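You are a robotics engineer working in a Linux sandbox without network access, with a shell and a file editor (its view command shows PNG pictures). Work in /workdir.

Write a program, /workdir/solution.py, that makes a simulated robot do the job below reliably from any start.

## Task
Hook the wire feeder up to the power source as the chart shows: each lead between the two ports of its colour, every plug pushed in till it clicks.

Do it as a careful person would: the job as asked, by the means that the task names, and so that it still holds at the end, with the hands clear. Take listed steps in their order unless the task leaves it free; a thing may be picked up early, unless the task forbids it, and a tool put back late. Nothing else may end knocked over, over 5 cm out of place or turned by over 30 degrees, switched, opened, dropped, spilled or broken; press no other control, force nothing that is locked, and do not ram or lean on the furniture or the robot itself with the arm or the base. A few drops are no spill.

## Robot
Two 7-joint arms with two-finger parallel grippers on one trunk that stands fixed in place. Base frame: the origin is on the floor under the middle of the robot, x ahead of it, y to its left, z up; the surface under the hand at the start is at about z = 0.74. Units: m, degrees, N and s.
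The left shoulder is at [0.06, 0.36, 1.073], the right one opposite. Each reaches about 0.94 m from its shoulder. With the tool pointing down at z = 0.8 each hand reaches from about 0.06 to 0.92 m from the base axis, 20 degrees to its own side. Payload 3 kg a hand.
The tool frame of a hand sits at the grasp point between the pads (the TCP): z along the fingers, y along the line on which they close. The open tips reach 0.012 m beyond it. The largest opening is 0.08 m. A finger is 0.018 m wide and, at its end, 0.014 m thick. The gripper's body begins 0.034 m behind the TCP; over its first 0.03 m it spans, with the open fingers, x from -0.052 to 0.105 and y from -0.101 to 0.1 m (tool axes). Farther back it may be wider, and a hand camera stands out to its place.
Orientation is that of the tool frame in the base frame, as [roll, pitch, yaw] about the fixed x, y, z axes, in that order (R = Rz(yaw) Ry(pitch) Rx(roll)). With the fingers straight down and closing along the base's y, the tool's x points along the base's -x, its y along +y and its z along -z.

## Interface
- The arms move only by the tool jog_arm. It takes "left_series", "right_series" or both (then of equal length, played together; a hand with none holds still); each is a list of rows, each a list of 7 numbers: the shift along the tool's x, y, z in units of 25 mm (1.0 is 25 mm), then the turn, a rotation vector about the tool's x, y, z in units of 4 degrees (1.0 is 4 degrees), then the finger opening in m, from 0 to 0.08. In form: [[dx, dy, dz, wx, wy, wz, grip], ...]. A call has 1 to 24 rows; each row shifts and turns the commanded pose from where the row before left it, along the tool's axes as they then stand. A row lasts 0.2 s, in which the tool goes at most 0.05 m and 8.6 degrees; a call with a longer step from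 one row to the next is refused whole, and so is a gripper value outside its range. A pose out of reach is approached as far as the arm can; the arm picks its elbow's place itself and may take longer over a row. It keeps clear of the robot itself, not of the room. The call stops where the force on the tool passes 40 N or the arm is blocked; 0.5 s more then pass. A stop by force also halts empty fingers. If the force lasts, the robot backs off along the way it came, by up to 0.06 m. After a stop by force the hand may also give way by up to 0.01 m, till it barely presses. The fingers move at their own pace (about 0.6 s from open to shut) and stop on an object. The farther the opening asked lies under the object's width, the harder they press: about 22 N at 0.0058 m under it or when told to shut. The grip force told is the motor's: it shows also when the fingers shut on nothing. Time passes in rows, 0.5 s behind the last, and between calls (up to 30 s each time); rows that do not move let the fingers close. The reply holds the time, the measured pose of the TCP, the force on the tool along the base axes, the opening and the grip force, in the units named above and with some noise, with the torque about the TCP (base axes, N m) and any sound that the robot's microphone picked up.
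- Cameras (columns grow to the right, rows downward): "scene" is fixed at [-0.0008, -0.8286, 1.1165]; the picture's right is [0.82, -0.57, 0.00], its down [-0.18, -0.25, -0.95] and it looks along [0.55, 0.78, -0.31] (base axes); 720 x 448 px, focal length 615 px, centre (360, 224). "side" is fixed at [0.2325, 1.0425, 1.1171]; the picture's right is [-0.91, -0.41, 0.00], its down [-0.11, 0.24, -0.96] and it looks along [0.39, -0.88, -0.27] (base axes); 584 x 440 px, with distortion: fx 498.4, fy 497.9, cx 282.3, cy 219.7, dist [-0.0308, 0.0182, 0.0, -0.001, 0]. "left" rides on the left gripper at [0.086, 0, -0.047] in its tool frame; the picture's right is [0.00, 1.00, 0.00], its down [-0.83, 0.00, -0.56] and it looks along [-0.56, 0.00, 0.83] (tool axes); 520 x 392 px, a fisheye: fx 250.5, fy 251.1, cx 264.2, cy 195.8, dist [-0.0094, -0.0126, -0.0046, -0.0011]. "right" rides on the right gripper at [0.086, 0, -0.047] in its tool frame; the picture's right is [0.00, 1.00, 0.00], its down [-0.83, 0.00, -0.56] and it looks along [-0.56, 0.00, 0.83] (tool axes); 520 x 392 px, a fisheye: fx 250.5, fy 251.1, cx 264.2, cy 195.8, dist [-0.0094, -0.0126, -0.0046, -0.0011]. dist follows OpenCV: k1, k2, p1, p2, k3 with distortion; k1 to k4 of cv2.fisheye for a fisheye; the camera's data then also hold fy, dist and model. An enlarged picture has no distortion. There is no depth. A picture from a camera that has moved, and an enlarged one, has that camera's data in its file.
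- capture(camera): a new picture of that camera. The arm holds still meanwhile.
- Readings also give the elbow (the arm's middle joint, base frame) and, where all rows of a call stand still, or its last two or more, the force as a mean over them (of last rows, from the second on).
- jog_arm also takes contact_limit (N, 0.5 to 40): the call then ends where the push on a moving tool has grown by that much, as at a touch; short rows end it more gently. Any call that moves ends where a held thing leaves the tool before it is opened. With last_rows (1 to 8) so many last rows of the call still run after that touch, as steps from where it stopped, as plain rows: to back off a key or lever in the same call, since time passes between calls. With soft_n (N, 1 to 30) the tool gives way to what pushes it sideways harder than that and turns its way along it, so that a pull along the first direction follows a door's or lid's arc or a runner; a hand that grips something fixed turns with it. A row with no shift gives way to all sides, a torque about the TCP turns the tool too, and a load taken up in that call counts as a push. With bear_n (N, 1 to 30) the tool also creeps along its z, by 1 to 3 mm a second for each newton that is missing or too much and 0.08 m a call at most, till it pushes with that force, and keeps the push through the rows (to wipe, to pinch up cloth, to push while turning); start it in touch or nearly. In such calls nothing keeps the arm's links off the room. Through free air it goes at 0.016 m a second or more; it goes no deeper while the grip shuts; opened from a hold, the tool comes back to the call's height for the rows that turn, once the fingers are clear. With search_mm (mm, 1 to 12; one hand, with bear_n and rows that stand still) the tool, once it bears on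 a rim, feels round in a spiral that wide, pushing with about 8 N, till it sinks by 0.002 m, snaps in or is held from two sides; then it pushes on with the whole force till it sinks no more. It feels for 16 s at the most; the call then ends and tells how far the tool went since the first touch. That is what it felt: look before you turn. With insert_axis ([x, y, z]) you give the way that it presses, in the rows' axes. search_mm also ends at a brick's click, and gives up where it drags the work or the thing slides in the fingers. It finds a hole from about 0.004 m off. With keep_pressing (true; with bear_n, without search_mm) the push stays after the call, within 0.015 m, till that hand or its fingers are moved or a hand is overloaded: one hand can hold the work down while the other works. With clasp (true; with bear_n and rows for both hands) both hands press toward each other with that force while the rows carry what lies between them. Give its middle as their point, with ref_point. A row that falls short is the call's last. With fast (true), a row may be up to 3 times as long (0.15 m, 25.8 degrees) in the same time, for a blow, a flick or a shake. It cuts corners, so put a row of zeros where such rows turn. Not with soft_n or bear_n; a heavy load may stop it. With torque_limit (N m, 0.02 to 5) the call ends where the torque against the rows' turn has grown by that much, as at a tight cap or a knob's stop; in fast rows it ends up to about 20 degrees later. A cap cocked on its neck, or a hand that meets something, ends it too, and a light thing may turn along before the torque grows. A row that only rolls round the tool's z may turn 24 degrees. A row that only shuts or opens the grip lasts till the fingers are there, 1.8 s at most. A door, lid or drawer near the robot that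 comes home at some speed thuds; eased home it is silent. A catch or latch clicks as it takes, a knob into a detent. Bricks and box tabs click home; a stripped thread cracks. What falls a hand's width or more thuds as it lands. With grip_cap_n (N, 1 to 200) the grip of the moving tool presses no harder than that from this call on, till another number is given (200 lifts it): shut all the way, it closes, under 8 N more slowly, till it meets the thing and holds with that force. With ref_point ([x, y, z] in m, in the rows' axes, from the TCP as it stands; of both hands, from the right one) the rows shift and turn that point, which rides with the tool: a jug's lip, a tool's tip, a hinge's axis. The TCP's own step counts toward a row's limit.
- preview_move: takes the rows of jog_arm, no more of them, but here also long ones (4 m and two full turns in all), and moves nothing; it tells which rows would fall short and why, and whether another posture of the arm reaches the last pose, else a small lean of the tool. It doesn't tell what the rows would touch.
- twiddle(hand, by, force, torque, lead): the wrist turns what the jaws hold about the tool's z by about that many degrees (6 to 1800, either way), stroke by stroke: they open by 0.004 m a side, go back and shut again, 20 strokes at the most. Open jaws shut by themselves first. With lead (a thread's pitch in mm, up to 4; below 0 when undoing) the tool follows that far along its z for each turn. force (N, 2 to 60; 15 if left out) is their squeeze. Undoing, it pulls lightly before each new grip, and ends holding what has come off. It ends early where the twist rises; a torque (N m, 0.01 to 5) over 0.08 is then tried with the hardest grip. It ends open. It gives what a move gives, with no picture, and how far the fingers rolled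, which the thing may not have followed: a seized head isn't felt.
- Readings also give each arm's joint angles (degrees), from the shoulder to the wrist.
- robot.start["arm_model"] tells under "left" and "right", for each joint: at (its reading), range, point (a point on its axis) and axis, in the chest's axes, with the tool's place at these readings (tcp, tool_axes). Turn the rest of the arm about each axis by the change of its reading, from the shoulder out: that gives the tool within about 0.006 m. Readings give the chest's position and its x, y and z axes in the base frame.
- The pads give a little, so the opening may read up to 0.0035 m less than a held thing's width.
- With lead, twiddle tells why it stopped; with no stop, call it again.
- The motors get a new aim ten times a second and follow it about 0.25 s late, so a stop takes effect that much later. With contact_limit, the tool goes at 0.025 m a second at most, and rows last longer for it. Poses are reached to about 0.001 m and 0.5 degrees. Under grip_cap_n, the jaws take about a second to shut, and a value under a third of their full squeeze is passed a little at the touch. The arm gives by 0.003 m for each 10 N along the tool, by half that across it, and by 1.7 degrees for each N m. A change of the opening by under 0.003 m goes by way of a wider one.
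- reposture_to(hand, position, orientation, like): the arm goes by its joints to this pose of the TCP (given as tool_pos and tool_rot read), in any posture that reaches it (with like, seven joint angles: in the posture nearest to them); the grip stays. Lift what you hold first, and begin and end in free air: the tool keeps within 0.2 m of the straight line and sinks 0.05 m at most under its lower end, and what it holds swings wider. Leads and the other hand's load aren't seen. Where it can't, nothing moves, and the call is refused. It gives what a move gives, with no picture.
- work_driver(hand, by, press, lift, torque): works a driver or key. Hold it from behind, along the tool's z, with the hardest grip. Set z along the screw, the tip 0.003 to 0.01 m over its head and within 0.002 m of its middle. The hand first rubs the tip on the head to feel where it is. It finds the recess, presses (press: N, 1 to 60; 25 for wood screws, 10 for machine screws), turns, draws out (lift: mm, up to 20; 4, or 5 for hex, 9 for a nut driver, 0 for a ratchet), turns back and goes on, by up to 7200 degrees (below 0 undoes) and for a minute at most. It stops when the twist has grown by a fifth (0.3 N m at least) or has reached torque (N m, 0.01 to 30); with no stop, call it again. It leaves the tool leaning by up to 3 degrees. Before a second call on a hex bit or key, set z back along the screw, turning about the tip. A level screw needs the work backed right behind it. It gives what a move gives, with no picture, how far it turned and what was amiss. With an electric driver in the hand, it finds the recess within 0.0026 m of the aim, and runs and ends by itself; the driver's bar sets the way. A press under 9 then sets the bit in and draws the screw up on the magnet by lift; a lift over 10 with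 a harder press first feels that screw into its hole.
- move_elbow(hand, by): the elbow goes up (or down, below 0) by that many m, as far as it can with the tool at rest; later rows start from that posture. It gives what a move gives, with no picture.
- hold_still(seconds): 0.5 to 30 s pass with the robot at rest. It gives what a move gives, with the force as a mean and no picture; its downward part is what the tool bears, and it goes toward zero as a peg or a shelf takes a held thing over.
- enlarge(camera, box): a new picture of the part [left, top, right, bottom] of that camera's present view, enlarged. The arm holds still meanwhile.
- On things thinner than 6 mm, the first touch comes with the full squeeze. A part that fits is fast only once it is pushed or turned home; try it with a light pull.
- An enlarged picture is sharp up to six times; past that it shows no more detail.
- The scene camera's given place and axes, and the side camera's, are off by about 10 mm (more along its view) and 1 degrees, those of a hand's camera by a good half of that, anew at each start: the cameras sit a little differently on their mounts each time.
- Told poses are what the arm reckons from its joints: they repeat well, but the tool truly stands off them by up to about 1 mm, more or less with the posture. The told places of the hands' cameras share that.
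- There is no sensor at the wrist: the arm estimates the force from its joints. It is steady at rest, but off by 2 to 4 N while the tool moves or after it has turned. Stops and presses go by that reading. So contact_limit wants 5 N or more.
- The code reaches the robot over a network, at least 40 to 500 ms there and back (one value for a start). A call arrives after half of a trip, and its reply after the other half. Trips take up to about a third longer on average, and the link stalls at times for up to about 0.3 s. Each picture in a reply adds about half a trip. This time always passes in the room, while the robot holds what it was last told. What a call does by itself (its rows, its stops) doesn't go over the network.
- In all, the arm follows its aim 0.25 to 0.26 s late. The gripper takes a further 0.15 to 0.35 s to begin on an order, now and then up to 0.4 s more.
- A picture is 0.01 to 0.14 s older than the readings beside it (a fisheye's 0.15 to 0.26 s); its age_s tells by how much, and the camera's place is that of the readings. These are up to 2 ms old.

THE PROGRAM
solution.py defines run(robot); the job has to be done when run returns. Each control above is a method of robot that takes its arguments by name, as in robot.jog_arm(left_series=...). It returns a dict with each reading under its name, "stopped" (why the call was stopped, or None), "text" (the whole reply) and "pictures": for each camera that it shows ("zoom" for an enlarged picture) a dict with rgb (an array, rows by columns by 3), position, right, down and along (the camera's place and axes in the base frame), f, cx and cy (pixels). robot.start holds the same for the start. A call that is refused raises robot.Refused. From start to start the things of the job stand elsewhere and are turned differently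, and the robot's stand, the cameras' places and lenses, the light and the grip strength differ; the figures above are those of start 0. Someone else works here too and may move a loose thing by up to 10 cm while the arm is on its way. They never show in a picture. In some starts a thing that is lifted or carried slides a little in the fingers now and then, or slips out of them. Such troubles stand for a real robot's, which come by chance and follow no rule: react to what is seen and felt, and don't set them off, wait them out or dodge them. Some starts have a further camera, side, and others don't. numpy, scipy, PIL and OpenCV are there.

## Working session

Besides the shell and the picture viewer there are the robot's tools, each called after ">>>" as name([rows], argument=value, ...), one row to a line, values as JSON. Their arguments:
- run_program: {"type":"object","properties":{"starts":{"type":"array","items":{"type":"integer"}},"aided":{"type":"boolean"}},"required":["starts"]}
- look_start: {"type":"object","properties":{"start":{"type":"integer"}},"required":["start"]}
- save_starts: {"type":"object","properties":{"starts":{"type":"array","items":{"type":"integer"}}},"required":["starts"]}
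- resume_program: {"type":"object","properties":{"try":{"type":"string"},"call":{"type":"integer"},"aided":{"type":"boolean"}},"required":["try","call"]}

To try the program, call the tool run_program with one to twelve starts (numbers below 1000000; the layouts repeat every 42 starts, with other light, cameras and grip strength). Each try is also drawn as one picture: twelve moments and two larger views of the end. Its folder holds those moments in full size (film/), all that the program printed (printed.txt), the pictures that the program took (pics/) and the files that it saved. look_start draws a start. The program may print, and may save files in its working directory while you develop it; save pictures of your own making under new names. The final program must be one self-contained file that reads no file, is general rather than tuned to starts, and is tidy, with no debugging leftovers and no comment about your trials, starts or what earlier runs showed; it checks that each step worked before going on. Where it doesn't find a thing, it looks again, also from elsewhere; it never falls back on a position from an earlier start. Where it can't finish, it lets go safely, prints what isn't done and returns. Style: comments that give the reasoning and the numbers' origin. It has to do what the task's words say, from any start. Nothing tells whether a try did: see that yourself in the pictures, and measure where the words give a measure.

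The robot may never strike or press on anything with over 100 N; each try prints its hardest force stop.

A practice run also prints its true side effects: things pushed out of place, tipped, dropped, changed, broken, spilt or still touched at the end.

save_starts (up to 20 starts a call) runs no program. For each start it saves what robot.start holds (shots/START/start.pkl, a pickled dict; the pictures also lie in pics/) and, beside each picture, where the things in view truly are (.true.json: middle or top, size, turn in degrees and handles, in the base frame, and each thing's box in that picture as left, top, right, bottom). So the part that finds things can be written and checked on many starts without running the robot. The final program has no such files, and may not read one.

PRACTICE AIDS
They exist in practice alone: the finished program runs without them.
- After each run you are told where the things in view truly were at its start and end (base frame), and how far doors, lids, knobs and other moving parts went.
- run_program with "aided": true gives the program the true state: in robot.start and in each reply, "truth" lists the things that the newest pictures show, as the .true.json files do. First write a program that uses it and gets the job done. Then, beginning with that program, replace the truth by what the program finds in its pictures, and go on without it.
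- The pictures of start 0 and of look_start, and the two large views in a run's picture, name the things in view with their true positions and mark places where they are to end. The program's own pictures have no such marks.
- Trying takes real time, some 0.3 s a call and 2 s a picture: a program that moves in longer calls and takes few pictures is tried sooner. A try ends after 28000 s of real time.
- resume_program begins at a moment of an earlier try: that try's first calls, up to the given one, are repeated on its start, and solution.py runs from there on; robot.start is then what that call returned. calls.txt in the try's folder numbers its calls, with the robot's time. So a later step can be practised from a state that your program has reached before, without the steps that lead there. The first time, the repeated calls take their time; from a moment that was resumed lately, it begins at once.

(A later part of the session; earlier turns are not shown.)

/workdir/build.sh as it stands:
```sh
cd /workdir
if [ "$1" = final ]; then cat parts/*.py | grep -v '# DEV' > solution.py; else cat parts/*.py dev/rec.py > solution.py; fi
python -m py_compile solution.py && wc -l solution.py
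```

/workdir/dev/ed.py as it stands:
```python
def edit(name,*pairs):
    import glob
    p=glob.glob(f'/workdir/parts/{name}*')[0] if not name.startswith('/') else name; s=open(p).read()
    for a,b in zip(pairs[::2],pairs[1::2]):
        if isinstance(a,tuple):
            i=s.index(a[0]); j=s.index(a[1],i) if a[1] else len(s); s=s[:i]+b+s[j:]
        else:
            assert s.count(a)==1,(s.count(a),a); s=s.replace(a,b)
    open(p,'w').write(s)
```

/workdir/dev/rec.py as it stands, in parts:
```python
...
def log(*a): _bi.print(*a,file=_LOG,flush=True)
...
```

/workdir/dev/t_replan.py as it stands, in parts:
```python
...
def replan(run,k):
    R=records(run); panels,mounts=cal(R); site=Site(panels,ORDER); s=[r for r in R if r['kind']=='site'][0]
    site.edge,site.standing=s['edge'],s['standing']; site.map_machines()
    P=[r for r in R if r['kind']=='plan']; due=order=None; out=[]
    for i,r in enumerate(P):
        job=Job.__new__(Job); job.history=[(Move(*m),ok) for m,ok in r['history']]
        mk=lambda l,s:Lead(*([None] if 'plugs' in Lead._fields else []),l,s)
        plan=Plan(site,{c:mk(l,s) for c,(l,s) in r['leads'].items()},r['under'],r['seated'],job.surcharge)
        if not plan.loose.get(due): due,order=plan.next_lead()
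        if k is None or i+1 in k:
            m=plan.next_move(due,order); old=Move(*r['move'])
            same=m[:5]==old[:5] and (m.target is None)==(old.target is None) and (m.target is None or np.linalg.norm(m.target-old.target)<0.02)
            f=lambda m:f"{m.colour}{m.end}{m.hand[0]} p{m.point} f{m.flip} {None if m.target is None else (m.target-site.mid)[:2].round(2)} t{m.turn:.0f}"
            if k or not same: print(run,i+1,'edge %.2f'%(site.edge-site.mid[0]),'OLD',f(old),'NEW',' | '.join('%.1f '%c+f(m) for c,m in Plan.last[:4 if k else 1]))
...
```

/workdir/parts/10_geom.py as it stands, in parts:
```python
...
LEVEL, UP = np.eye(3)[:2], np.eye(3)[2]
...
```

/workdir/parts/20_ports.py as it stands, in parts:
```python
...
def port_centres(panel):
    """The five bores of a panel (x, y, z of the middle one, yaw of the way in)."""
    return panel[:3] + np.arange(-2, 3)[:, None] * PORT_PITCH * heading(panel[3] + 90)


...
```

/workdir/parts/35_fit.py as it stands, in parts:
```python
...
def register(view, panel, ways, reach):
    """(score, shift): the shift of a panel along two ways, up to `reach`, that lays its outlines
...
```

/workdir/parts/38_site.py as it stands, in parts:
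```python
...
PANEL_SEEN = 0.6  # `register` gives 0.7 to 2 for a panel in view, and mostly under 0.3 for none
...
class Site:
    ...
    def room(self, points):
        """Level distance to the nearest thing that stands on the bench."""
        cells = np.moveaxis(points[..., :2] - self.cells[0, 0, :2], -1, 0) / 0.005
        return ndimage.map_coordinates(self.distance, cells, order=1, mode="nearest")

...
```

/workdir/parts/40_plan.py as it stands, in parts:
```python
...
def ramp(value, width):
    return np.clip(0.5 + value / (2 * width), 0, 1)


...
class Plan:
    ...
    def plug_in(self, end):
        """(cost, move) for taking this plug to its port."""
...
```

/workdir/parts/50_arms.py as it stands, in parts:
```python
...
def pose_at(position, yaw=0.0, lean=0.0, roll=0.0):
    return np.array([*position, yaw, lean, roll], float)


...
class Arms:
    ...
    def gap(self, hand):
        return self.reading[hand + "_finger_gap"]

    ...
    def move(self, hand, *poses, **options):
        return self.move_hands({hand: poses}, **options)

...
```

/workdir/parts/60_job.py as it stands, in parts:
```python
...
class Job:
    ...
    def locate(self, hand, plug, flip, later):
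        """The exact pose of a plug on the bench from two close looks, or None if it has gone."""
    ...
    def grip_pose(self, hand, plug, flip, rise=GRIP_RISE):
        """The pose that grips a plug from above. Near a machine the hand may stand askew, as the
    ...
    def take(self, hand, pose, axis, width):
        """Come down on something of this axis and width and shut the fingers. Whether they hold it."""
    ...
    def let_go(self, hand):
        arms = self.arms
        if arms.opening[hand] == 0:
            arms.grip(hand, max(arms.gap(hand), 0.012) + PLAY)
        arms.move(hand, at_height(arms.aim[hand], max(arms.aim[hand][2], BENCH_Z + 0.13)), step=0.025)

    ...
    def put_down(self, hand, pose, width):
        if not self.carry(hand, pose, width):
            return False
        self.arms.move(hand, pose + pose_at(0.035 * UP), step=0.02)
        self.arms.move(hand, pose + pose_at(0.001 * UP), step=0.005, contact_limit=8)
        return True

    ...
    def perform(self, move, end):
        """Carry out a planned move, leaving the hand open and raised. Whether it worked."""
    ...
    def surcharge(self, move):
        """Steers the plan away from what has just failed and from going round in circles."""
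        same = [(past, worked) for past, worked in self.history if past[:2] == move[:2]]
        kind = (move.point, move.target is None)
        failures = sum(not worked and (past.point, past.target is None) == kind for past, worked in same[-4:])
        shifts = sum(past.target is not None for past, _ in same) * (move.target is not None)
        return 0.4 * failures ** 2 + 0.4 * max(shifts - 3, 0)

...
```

```bash
cd /workdir/dev; RES=0.0022 python show_plan.py 017_start47:13:14 017_start47:17:26; python short.py 017_start47 | tail -8 | cut -c1-100; grep -A16 "PLAN 394" ../runs/017_start47/log.txt | cut -c1-250; grep -B3 "AGAIN" ../runs/017_start52/log.txt | cut -c1-200;  grep PANEL ../runs/017_start52/log.txt | awk '{printf $2" "}'; grep -B1 "out of reach" ../runs/017_start48/log.txt | cut -c1-250
```

```text
21|513 U1r 1.5  L0.78 B27 FAIL
22|529 U1t4l 2.2  g-1.4 ok
23|550 U1t3l 2.2 [blue:0.54] g-1.4 ok
24|569 U1r 1.7 [blue:0.51] L0.78 err[0.5, 0.5, 0.6, 39.0, 0.0] g-1.1 r1.3 r0.8 H0.65/1.0(-0,1,1 y-0 
25|605 N0~r 1.2  L0.75 g-0.8 ok
26|623 N1r 0.1  L0.76 g-0.7 r1.2 r0.8 H0.62/1.0(0,1,1 y-0 p0) e(-0.0,1.2,-0.3,0,0) P12/18! ok
27|654 N0r 0.1  L0.76 g-0.8 r1.3 r0.7 H0.62/1.0(-2,1,1 y-0 p1) e(-1.2,1.0,0.6,0,0) P12/14! ok
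  I 0.57/0.9/0.6 0.64/0.9/1.0 0.74/1.0/1.0 0.78/1.0/1.4 0.76/1.0/1.1 0.58/0.9/1.2 0.57/0.9/0.8 0.73/
PLAN 394 572.8 U1~ left 1.2 []
   . 395 578.9 l [0.5417, 0.2353, 0.88] [-179.7, 4.9, -107.9] F [0.5, 1.7, 2.5] gap 0.0799 0.0 J [6, 10, 9, 138, -12, 32, 97]
   . 397 580.5 l [0.5005, 0.2883, 0.8639] [180.0, -6.0, -108.2] F [0.0, 1.1, 1.3] gap 0.05 0.0 J [-3, 6, 11, 147, 10, 28, 71]
   . 399 582.3 l [0.5408, 0.2358, 0.8185] [179.8, 5.1, -107.9] F [1.3, -0.1, 2.2] gap 0.05 0.1 J [10, 19, 4, 137, -16, 24, 100]
LOCATE 0.79 paint 0.99 [ 2.5596 -0.6626 -8.2346] err [-0.9 -0.5  0.2] 173 -1
   . 401 584.3 l [0.5433, 0.2354, 0.8146] [-179.9, -3.7, -112.9] F [0.8, 2.8, 2.0] gap 0.029 0.0 J [0, 20, 13, 137, -2, 24, 81]
   . 402 586.4 l [0.5435, 0.2352, 0.7844] [-179.7, -3.6, -112.9] F [-0.8, -0.9, 0.2] gap 0.029 0.0 J [-1, 25, 13, 136, -6, 20, 83]
 ! 402 ['stopped in row 8 (left hand): the force on the tool passed its limit at 40 N (the readings are from after the stop); the commanded pose is now the measured one']
BLOCKED [ 0.4439  0.0366 25.0349]
   . 403 587.2 l [0.5432, 0.2354, 0.7854] [-179.9, -3.7, -112.9] F [-0.4, -0.9, -0.8] gap 0.029 0.1 J [-1, 25, 13, 136, -5, 20, 83]
   . 404 588.6 l [0.5428, 0.2351, 0.8702] [-179.8, -3.6, -112.9] F [-2.0, -0.3, -0.6] gap 0.029 0.1 J [-3, 12, 16, 138, 0, 31, 80]
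RESULT False
   . 405 592.2 l [0.519, 0.0944, 0.9597] [-179.9, -25.2, 179.9] F [-2.7, -0.7, 3.7] gap 0.0799 0.1 J [-1, 20, 30, 110, 2, 75, 28]
   . 405 592.2 r [0.518, -0.2256, 0.9592] [-180.0, -25.0, 179.8] F [-0.9, -1.1, 0.3] gap 0.0799 0.0 J [8, 10, 6, 120, 5, 74, 12]
  PANEL 1.40 [-0.2  0.   0. ]
  PANEL 1.88 [-0.2  0.   0. ]
   . 408 596.1 l [0.4934, 0.3342, 0.9584] [179.9, -19.9, -179.9] F [-0.9, -1.1, 2.0] gap 0.0799 0.2 J [-16, 1, 19, 133, 1, 66, 3]
  PANEL 0.59 [ 0.  -0.8  0. ]
   . 27 41.5 l [0.449, 0.0693, 0.9802] [-179.9, 10.0, -179.8] F [-0.6, 0.7, -1.9] gap 0.0801 0.0 J [28, -6, 10, 143, -8, 36, 45]
   . 27 41.5 r [0.4995, -0.3305, 0.9599] [-179.8, -0.1, -180.0] F [1.0, 0.6, -0.6] gap 0.0801 0.0 J [14, -9, -10, 146, -2, 42, 6]
AGAIN 0.91 0.75 [-0.001  -0.0001  0.     -0.6731]
0.59 2.25 0.73 2.27 0.73 2.21 0.73 2.14 0.77 2.16 0.72 2.15 0.78 2.18 0.66 2.15 0.67 2.05 0.68 1.98 0.72 2.09 0.66 2.14 0.74 2.07 0.67 2.13 0.69 2.09 0.71 2.07 0.70 2.05 0.67 2.08 0.67 2.04 0.68 2.19 1.52 3.55    . 4 7.7 r [0.5505, -0.5225, 0.9587] [-180.0, -0.2, 180.0] F [1.4, 0.7, 3.0] gap 0.0799 0.0 J [-10, 4, -8, 132, 1, 44, -19]
 ! 4 ['left hand out of reach, approached as far as the arm can: row 9 (row 9: the arm is stretched; short by 0.017 m and 2.0 degrees)']
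```

View /tmp/a.png

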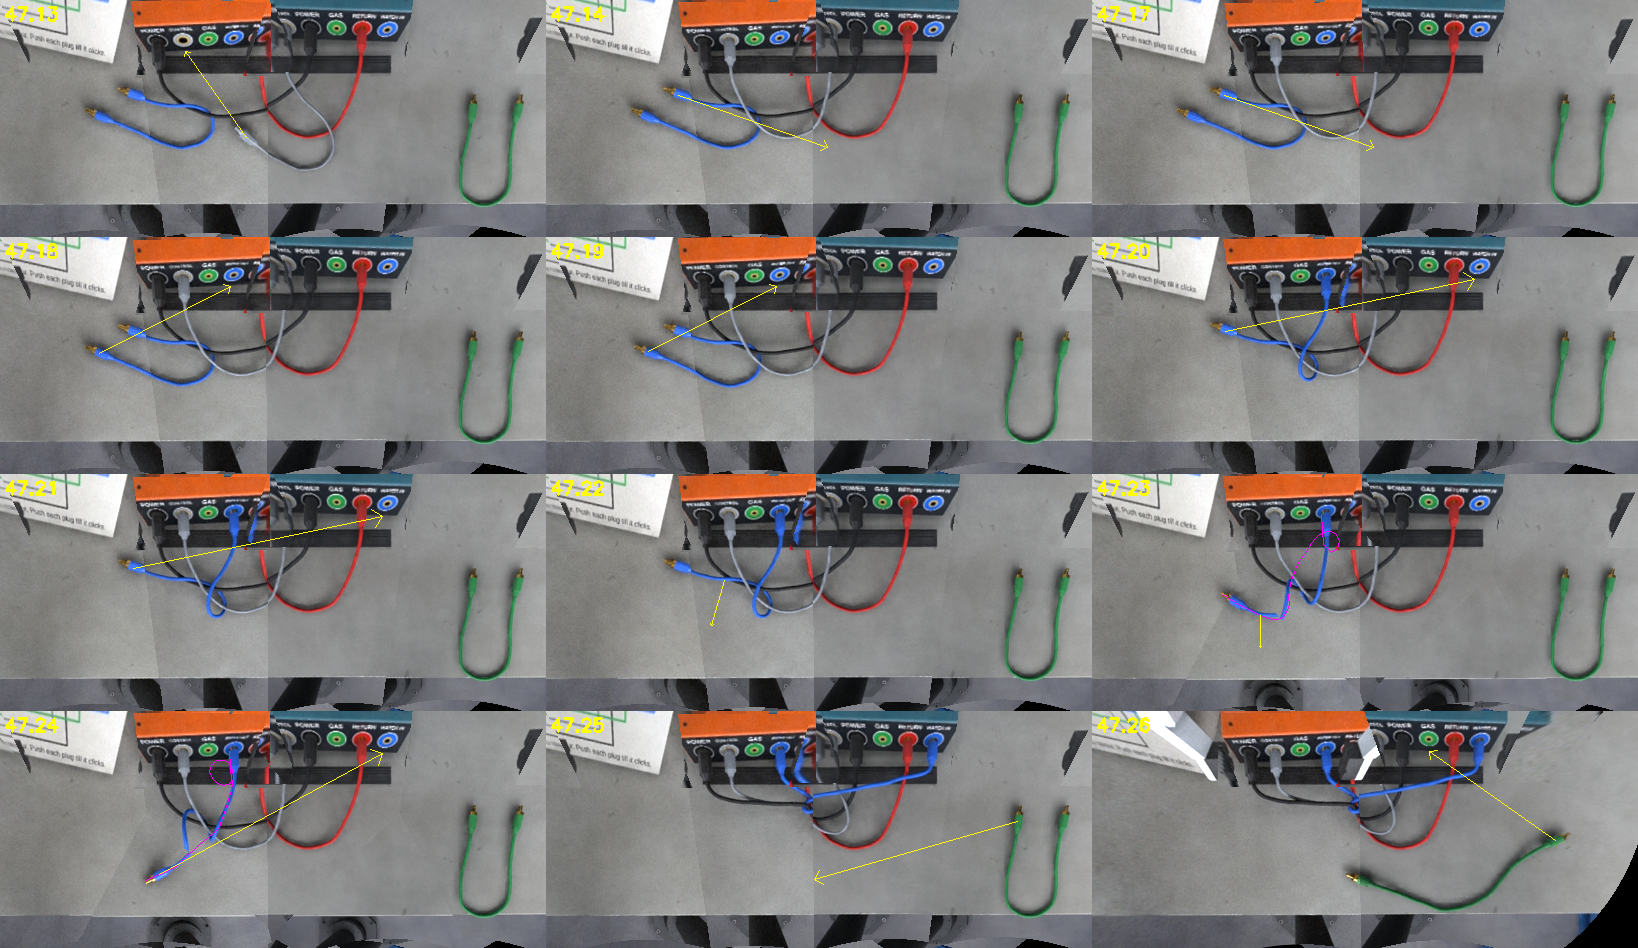

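```bash
cd /workdir/dev; grep -A14 "PLAN 569" ../runs/017_start47/log.txt | grep " r \[" | cut -c1-110; python short.py 017_start61 | sed -E 's/ e\([^)]*\)//g' | cut -c1-50 | paste - - ; python show_plan.py 017_start61:1:20
```

```text
   . 570 843.6 r [0.3955, 0.1763, 0.8781] [-180.0, 4.9, -66.0] F [0.6, 0.6, 0.7] gap 0.0797 0.0 J [36, 30, 22,
   . 572 845.3 r [0.3312, 0.1869, 0.8643] [-180.0, -5.9, -65.9] F [-0.3, 0.5, 0.0] gap 0.0499 0.1 J [47, 30, 1
   . 574 847.1 r [0.397, 0.1764, 0.819] [-179.9, 4.7, -65.8] F [0.3, 1.9, 1.2] gap 0.0499 0.1 J [37, 37, 21, 1
   . 576 849.3 r [0.3964, 0.1792, 0.8142] [179.9, -11.8, -62.8] F [0.5, 1.0, 0.8] gap 0.0288 0.0 J [48, 40, 13
   . 577 852.0 r [0.3958, 0.1789, 0.7613] [179.9, -11.8, -62.2] F [-0.3, -0.8, 0.5] gap 0.0288 0.0 J [49, 46, 
   . 578 853.2 r [0.3958, 0.1788, 0.7613] [179.9, -11.8, -62.2] F [-0.3, -0.9, 0.4] gap 0.0175 42.3 J [49, 46,
   . 579 858.6 r [0.5681, -0.2437, 0.8324] [179.9, 2.8, -166.7] F [-1.2, 2.4, -4.1] gap 0.0176 41.3 J [20, 19,
   . 580 859.9 r [0.5921, -0.3037, 0.8319] [179.9, 5.0, 178.2] F [-1.1, 4.1, -4.7] gap 0.0176 41.7 J [18, 21, 
   . 581 861.1 r [0.5917, -0.3042, 0.7897] [179.8, 4.9, 178.1] F [-1.0, 3.2, -3.3] gap 0.0176 42.0 J [16, 27, 
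== 017_start61	1|29 N1~r 0.7  L0.76 g-0.6 ok
2|49 N0t7r 1.1  g-0.8 ok	3|65 N0t4r 2.0  g-0.5 ok
4|81 N0~r 0.8  L0.76 g-0.6 ok	5|101 R1t3r 0.9  g-0.7 ok
6|117 R1~r 0.8  L0.80 g-0.7 ok	7|137 G0t3r 0.9  g-0.5 ok
8|153 G0~r 0.7  L0.51 g-1.1 ok	9|173 R1r 0.1  L0.79 g-0.7 r2.1 r1.1 H0.66/1.0(-0,
10|208 R0r 0.1  L0.81 g-0.7 r1.6 r0.9 H0.63/1.0(-1	11|243 K0l 0.1  L0.63 g-0.3 r1.6 r0.9 H0.56/0.9(-1
12|277 K1r 0.1  L0.64 g-0.3 r1.9 r1.2 H0.52/1.0(-1	13|312 G0~r 0.6  L0.51 g-1.1 ok
14|332 U1~r 1.3  L0.79 g-1.0 ok	15|354 U0r 0.1  L0.82 g-0.7 r1.8 r0.9 H0.63/1.0(-2
16|391 U1~r 0.7  L0.78 g-0.7 ok	17|411 U1~r 0.7  L0.78 g-0.7 ok
18|436 U1~r 0.7 [blue:0.50] L0.76 err[0.3, 2.0, 0.	19|458 U1r 0.0  L0.80 g-0.7 r1.2 r0.8 H0.66/1.0(2,
20|493 G0~r 1.0  L0.55 g-1.1 ok	21|513 G1r 0.1  L0.54 g-1.1 r0.8 r0.6 H0.46/1.0(-0
22|546 G0r 0.1  L0.51 g-1.1 r1.4 r0.8 H0.51/1.0(-1	23|579 N0~r 1.2  L0.76 g-0.6 ok
24|600 N1r 0.1  L0.76 g-0.6 r1.4 r0.8 H0.62/1.0(0,	25|631 N0r 0.1  L0.76 g-0.6 r1.4 r0.6 H0.64/1.0(-1
  I 0.56/0.9/1.0 0.63/0.9/1.0 0.73/1.0/0.7 0.76/1.	
```

View /tmp/a.png

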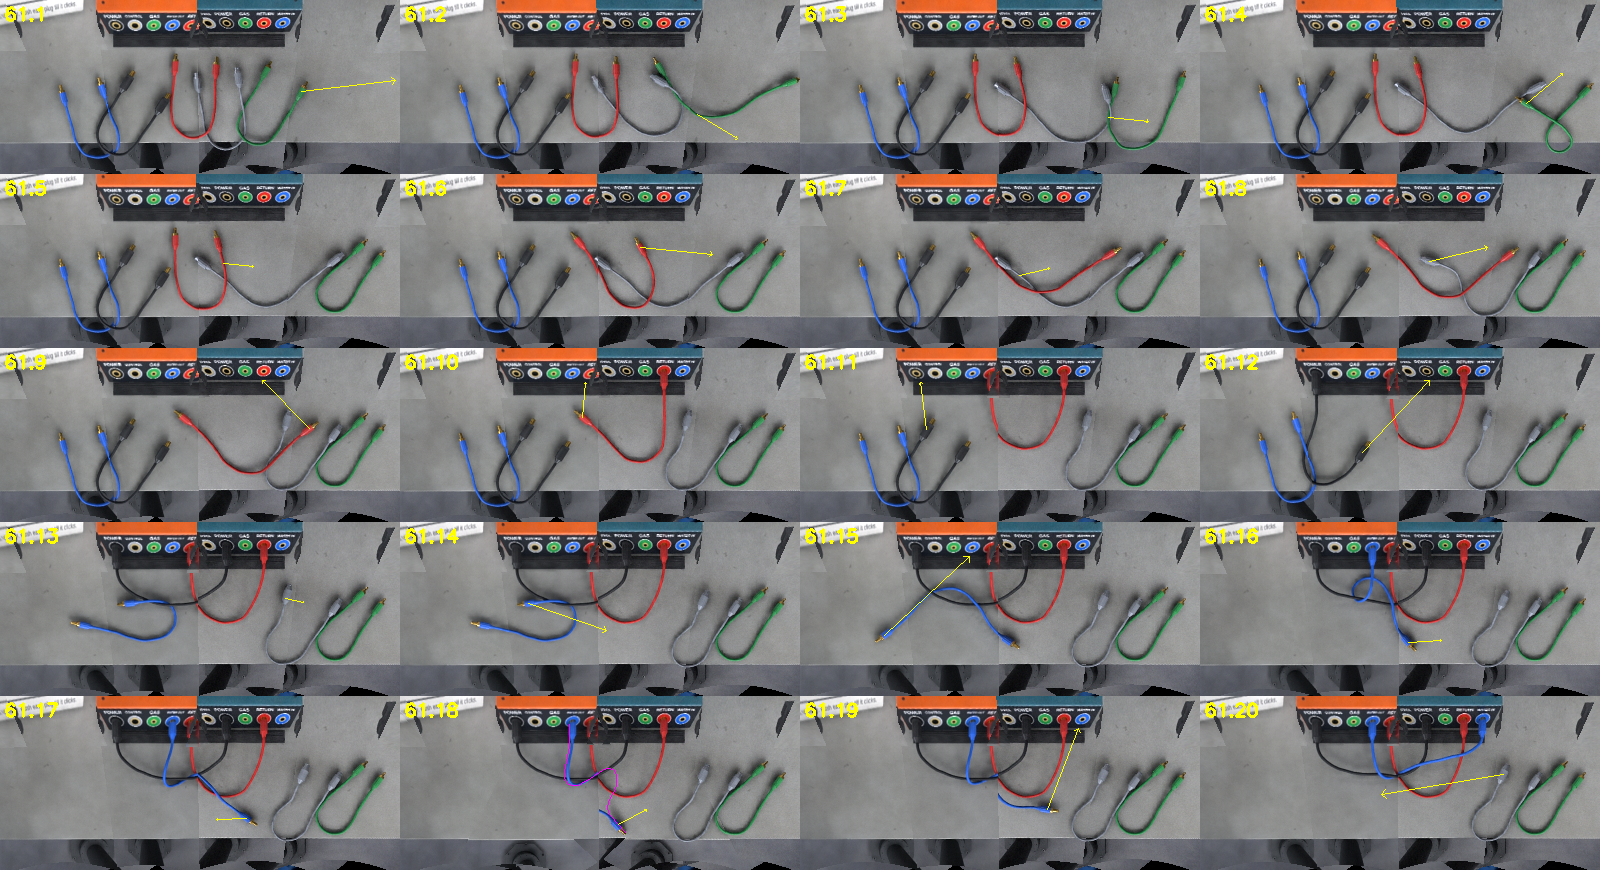

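```bash
cd /workdir; mkdir -p dev/old017 && cp parts/*.py dev/old017/; cd dev; python - <<'E'
from ed import edit
edit('10',"from itertools import combinations, product","from itertools import combinations, product, takewhile")
edit('38',"PANEL_SEEN = 0.6  # `register` gives 0.7 to 2 for","PANEL_SEEN = 0.45  # `register` gives 0.6 to 2 for")
edit('40',
("BODY = np.array","\n\n# Grip the lead"),
'''BODY = np.array([*product((-0.028, 0.028), np.linspace(-0.1, 0.1, 11)),
                 *product((-0.014, 0, 0.014), (-0.102, 0.102)), (0.05, 0), (-0.105, 0)])''',
"cost = 3 * ramp(0.004 - room.max(1), doubt) + 0.2 * ramp(0.004 - room[:, 0], doubt)",
"cost = 3 * ramp(0.006 - room.max(1), doubt) + 0.2 * ramp(0.006 - room[:, 0], doubt)")
edit('60',
"\n\nclass GiveUp",'''
# How a move ends: it is done, the arm can't make it, the hand gets no grip, or the thing doesn't arrive.
DONE, OUT_OF_REACH, MISSED, LOST = range(4)


class GiveUp''',
"# (move, whether it worked)","# (move, how it ended)",
".min(1), 0.006).argmax()]",".min(1), 0.01).argmax()]",
"arms.move(hand, pose, step=0.005, contact_limit=8)","arms.move(hand, pose, **GENTLY)",
"pose + pose_at(0.001 * UP), step=0.005, contact_limit=8)","pose + pose_at(0.001 * UP), **GENTLY)",
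"BENCH_Z + 0.02), step=0.005, contact_limit=8)","BENCH_Z + 0.02), **GENTLY)",
"the next port's plug\n","the next port's plug\nGENTLY = dict(step=0.003, contact_limit=8)  # a stop comes 0.25 s late, which is 4 mm at this pace\n",
'''        if score > max(PANEL_SEEN, 1.15 * register(sight, panel, LEVEL, 0.004)[0]):''',
'''        if score > PANEL_SEEN and np.abs(port_centres(found) - port_centres(panel)).max() > 0.006:''',
'''        """Carry out a planned move, leaving the hand open and raised. Whether it worked."""''',
'''        """Carry out a planned move, leaving the hand open and raised. Returns how it ended."""''',
('''            return False
        if k == 1:''','    def inspect'),'''            return OUT_OF_REACH
        if k == 1:
            piece = self.locate(hand, piece, move.flip, [goal])
        outcome = MISSED
        if piece and self.take(hand, self.grip_pose(hand, piece, move.flip, rise), piece.axis, width):
            grip = arms.aim[hand]
            arrived = self.plug_in(hand, piece, move.end) if move.target is None else self.put_down(hand, goal, width)
            if not arrived and arms.gap(hand) > 0.003:  # whatever is still in the fingers goes back
                self.put_down(hand, grip, 0.006)
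            outcome = DONE if arrived else LOST
        self.let_go(hand)
        return outcome

''',
('    def surcharge','    def work'),'''    def surcharge(self, move):
        """Steers the plan away from what has failed since this plug was last moved, and from
        going round in circles. One loss counts least, as a slip comes by chance."""
        same = [(past, outcome) for past, outcome in self.history if past[:2] == move[:2]]
        failures = 0
        for past, outcome in takewhile(lambda pair: pair[1] != DONE, reversed(same)):
            kind, point = (past.target is None) == (move.target is None), past.point == move.point
            failures += {OUT_OF_REACH: kind and past.hand == move.hand, MISSED: 1.5 * point, LOST: kind and point}[outcome]
        shifts = sum(past.target is not None and outcome == DONE for past, outcome in same) * (move.target is not None)
        return 0.4 * failures ** 2 + 0.4 * max(shifts - 3, 0)

''',
('            worked = self.perform','        raise GiveUp("too many'),'''            outcome = self.perform(move, plan.ends[move.colour, move.end])
            log("RESULT", outcome == DONE)  # DEV
            self.history.append((move, outcome))
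            if outcome == DONE and move.target is None:
                self.seated.add((move.colour, move.end))
            if sum(o != DONE for _, o in self.history) > FAIL_CAP: break  # DEV
''')
E
sed -i 's/job.history=\[(Move(\*m),ok) for/job.history=[(Move(*m),ok if type(ok) is int else DONE if ok else LOST) for/' t_replan.py
for g in "44 45 46" "47 48 52" "53 55 56" "58 59 61"; do (for s in $g; do python t_replan.py 017_start$s; done > /tmp/rp_${g:0:2}.txt &) ; done; sleep 100; cat /tmp/rp_*.txt | cut -c1-160
```

```text
017_start45 17 edge -0.32 OLD blue1l p1 f0 [-0.24 -0.02] t-135 NEW 2.1 blue1l p3 f0 [-0.22  0.15] t-31
017_start46 13 edge -0.33 OLD red1r p1 f0 [-0.22 -0.18] t-25 NEW 0.1 red1r p1 f0 None t54
017_start46 14 edge -0.33 OLD red1r p1 f0 [-0.27 -0.09] t-16 NEW 0.1 red1r p1 f0 None t78
017_start47 14 edge -0.35 OLD blue1l p1 f0 [-0.22 -0.02] t-135 NEW 1.2 blue1l p3 f0 [-0.23  0.16] t-28
017_start47 15 edge -0.35 OLD blue1l p1 f0 [-0.22 -0.02] t-135 NEW 1.0 blue1l p3 f0 [-0.23  0.16] t-29
017_start47 16 edge -0.35 OLD blue1l p1 f0 [-0.22 -0.02] t-135 NEW 1.1 blue1l p3 f0 [-0.23  0.16] t-29
017_start47 17 edge -0.35 OLD blue1l p1 f0 [-0.22 -0.02] t-135 NEW 1.0 blue1l p3 f0 [-0.26  0.16] t-36
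017_start47 18 edge -0.35 OLD blue0l p1 f0 None t-63 NEW 1.1 blue1l p3 f0 [-0.23  0.16] t-31
017_start47 19 edge -0.35 OLD blue0l p1 f0 None t-63 NEW 1.3 blue1l p3 f0 [-0.23  0.15] t-28
017_start47 20 edge -0.35 OLD blue1r p1 f0 None t-74 NEW 1.5 blue1l p3 f0 [-0.23  0.25] t-56
017_start47 21 edge -0.35 OLD blue1r p1 f0 None t-74 NEW 1.3 blue1l p4 f0 [-0.23  0.24] t-69
017_start47 23 edge -0.35 OLD blue1l p3 f0 [-0.28  0.23] t-45 NEW 0.7 blue1r p1 f0 None t-62
017_start53 9 edge -0.33 OLD red0r p1 f0 None t-46 NEW 1.0 red0r p3 f0 [-0.21  0.01] t-21
017_start58 9 edge -0.34 OLD red0l p1 f0 None t-39 NEW 1.0 red0l p3 f0 [-0.2   0.01] t-23
```

```bash
cd /workdir/dev; python - <<'E'
from ed import edit
edit('40',"3 * ramp(0.006 - room.max(1), doubt) + 0.2 * ramp(0.006 - room[:, 0], doubt)","3 * ramp(0.005 - room.max(1), doubt) + 0.2 * ramp(0.005 - room[:, 0], doubt)")
E
cd ..; bash build.sh final; awk 'length>120{print FNR": "$0}' solution.py; python -m pyflakes solution.py
```

```text
1416 solution.py
359:                 scores = scores * (without + (present - without) * sample_pixels(maps[paint], pixels[..., ::-1]).mean(-1))
731:         self.loose = {colour: [self.ends[colour, end] for end in (0, 1) if (colour, end) not in seated] for colour in leads}
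739:         middles = {colour: np.mean([self.aside(end.line[1]) for end in ends]) for colour, ends in self.loose.items() if ends}
741:         return due, [colour for colour in sorted(middles, key=middles.get)[::-1] if colour == due or len(self.loose[colour]) == 2]
782:         costs = np.array([costs + over(REACH[0], span(hand, targets), 0.4) + 0.05 * (span(hand, place) + span(hand, targets)) + 100 * (
783:             out_of_reach(hand, place, wrist, nearest) + out_of_reach(hand, targets, wrist + turns, nearest)) for hand in HANDS])
786:         grip = self.crowding(end, point, place[None], np.array([wrist]), 0.004)[0] + over(self.site.edge - 0.01, place[0], 0.02)
805:         yaws = wrap(yaw_of(chords) + end.outward * (np.interp(lengths, [0.12, TAUT], [0, 55]) - 90))  # as a lead lies by itself
812:             costs += over(lengths, TAUT, 0.5) + ramp(lengths - TAUT, 0.02) * self.landing(other, dragged, 0.7 * yaw_of(-chords))
839:             costs += self.landing(end, plugs + 0.006 * UP, yaw_of(trail)) + over(0.05, np.linalg.norm(plugs - end.line[1], axis=1), 0.02)
840:             costs += self.crowding(end, point, targets, yaw_of(trail), 0.015) + over(self.site.edge, targets[:, 0], 0.02)
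871:         spots = self.site.mid + np.array([[x, side * min(taken, WIDEST), -PORT_HEIGHT] for x in np.arange(-0.24, -0.05, 0.01)])
872:         costs = 2 * np.abs(spots[:, 0] - self.site.mid[0] + 0.14) + sum(over(0.39, span(hand, spots), 0.1) for hand in HANDS)
1081:                 for yaw, lean, roll, back, up in ((30, 10, 25, 0.13, 0.11), (0, -15, 0, 0.12, 0.14), (-30, 10, -25, 0.13, 0.11),
1140:         room = np.minimum(site.room(around(spots, yaw, BODY)).min(1), 0.02) - over(np.abs(span(hand, spots) - 0.55), 0.19, 1)
1178:         tilt = over(REACH[0] + 0.01, span(hand, place), 0.3) * heading([yaw, yaw + 90]) @ unit(from_shoulder(hand, place))
1317:             goal, rise = self.grip_pose(hand, Plug(move.colour, move.target, heading(piece.yaw + move.turn)), move.flip), GRIP_RISE
1349:                 elif score < 0.53 or abs(proud) > 0.003 or (colour, end) not in self.seated:  # the catch is 5 mm from home
1373:             failures += {OUT_OF_REACH: kind and past.hand == move.hand, MISSED: 1.5 * point, LOST: kind and point}[outcome]
1414:         missing = [f"{colour} at the {('left', 'right')[end]} machine" for colour in COLOURS for end in job.loose(colour)]
python3.13: No module named pyflakes
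```

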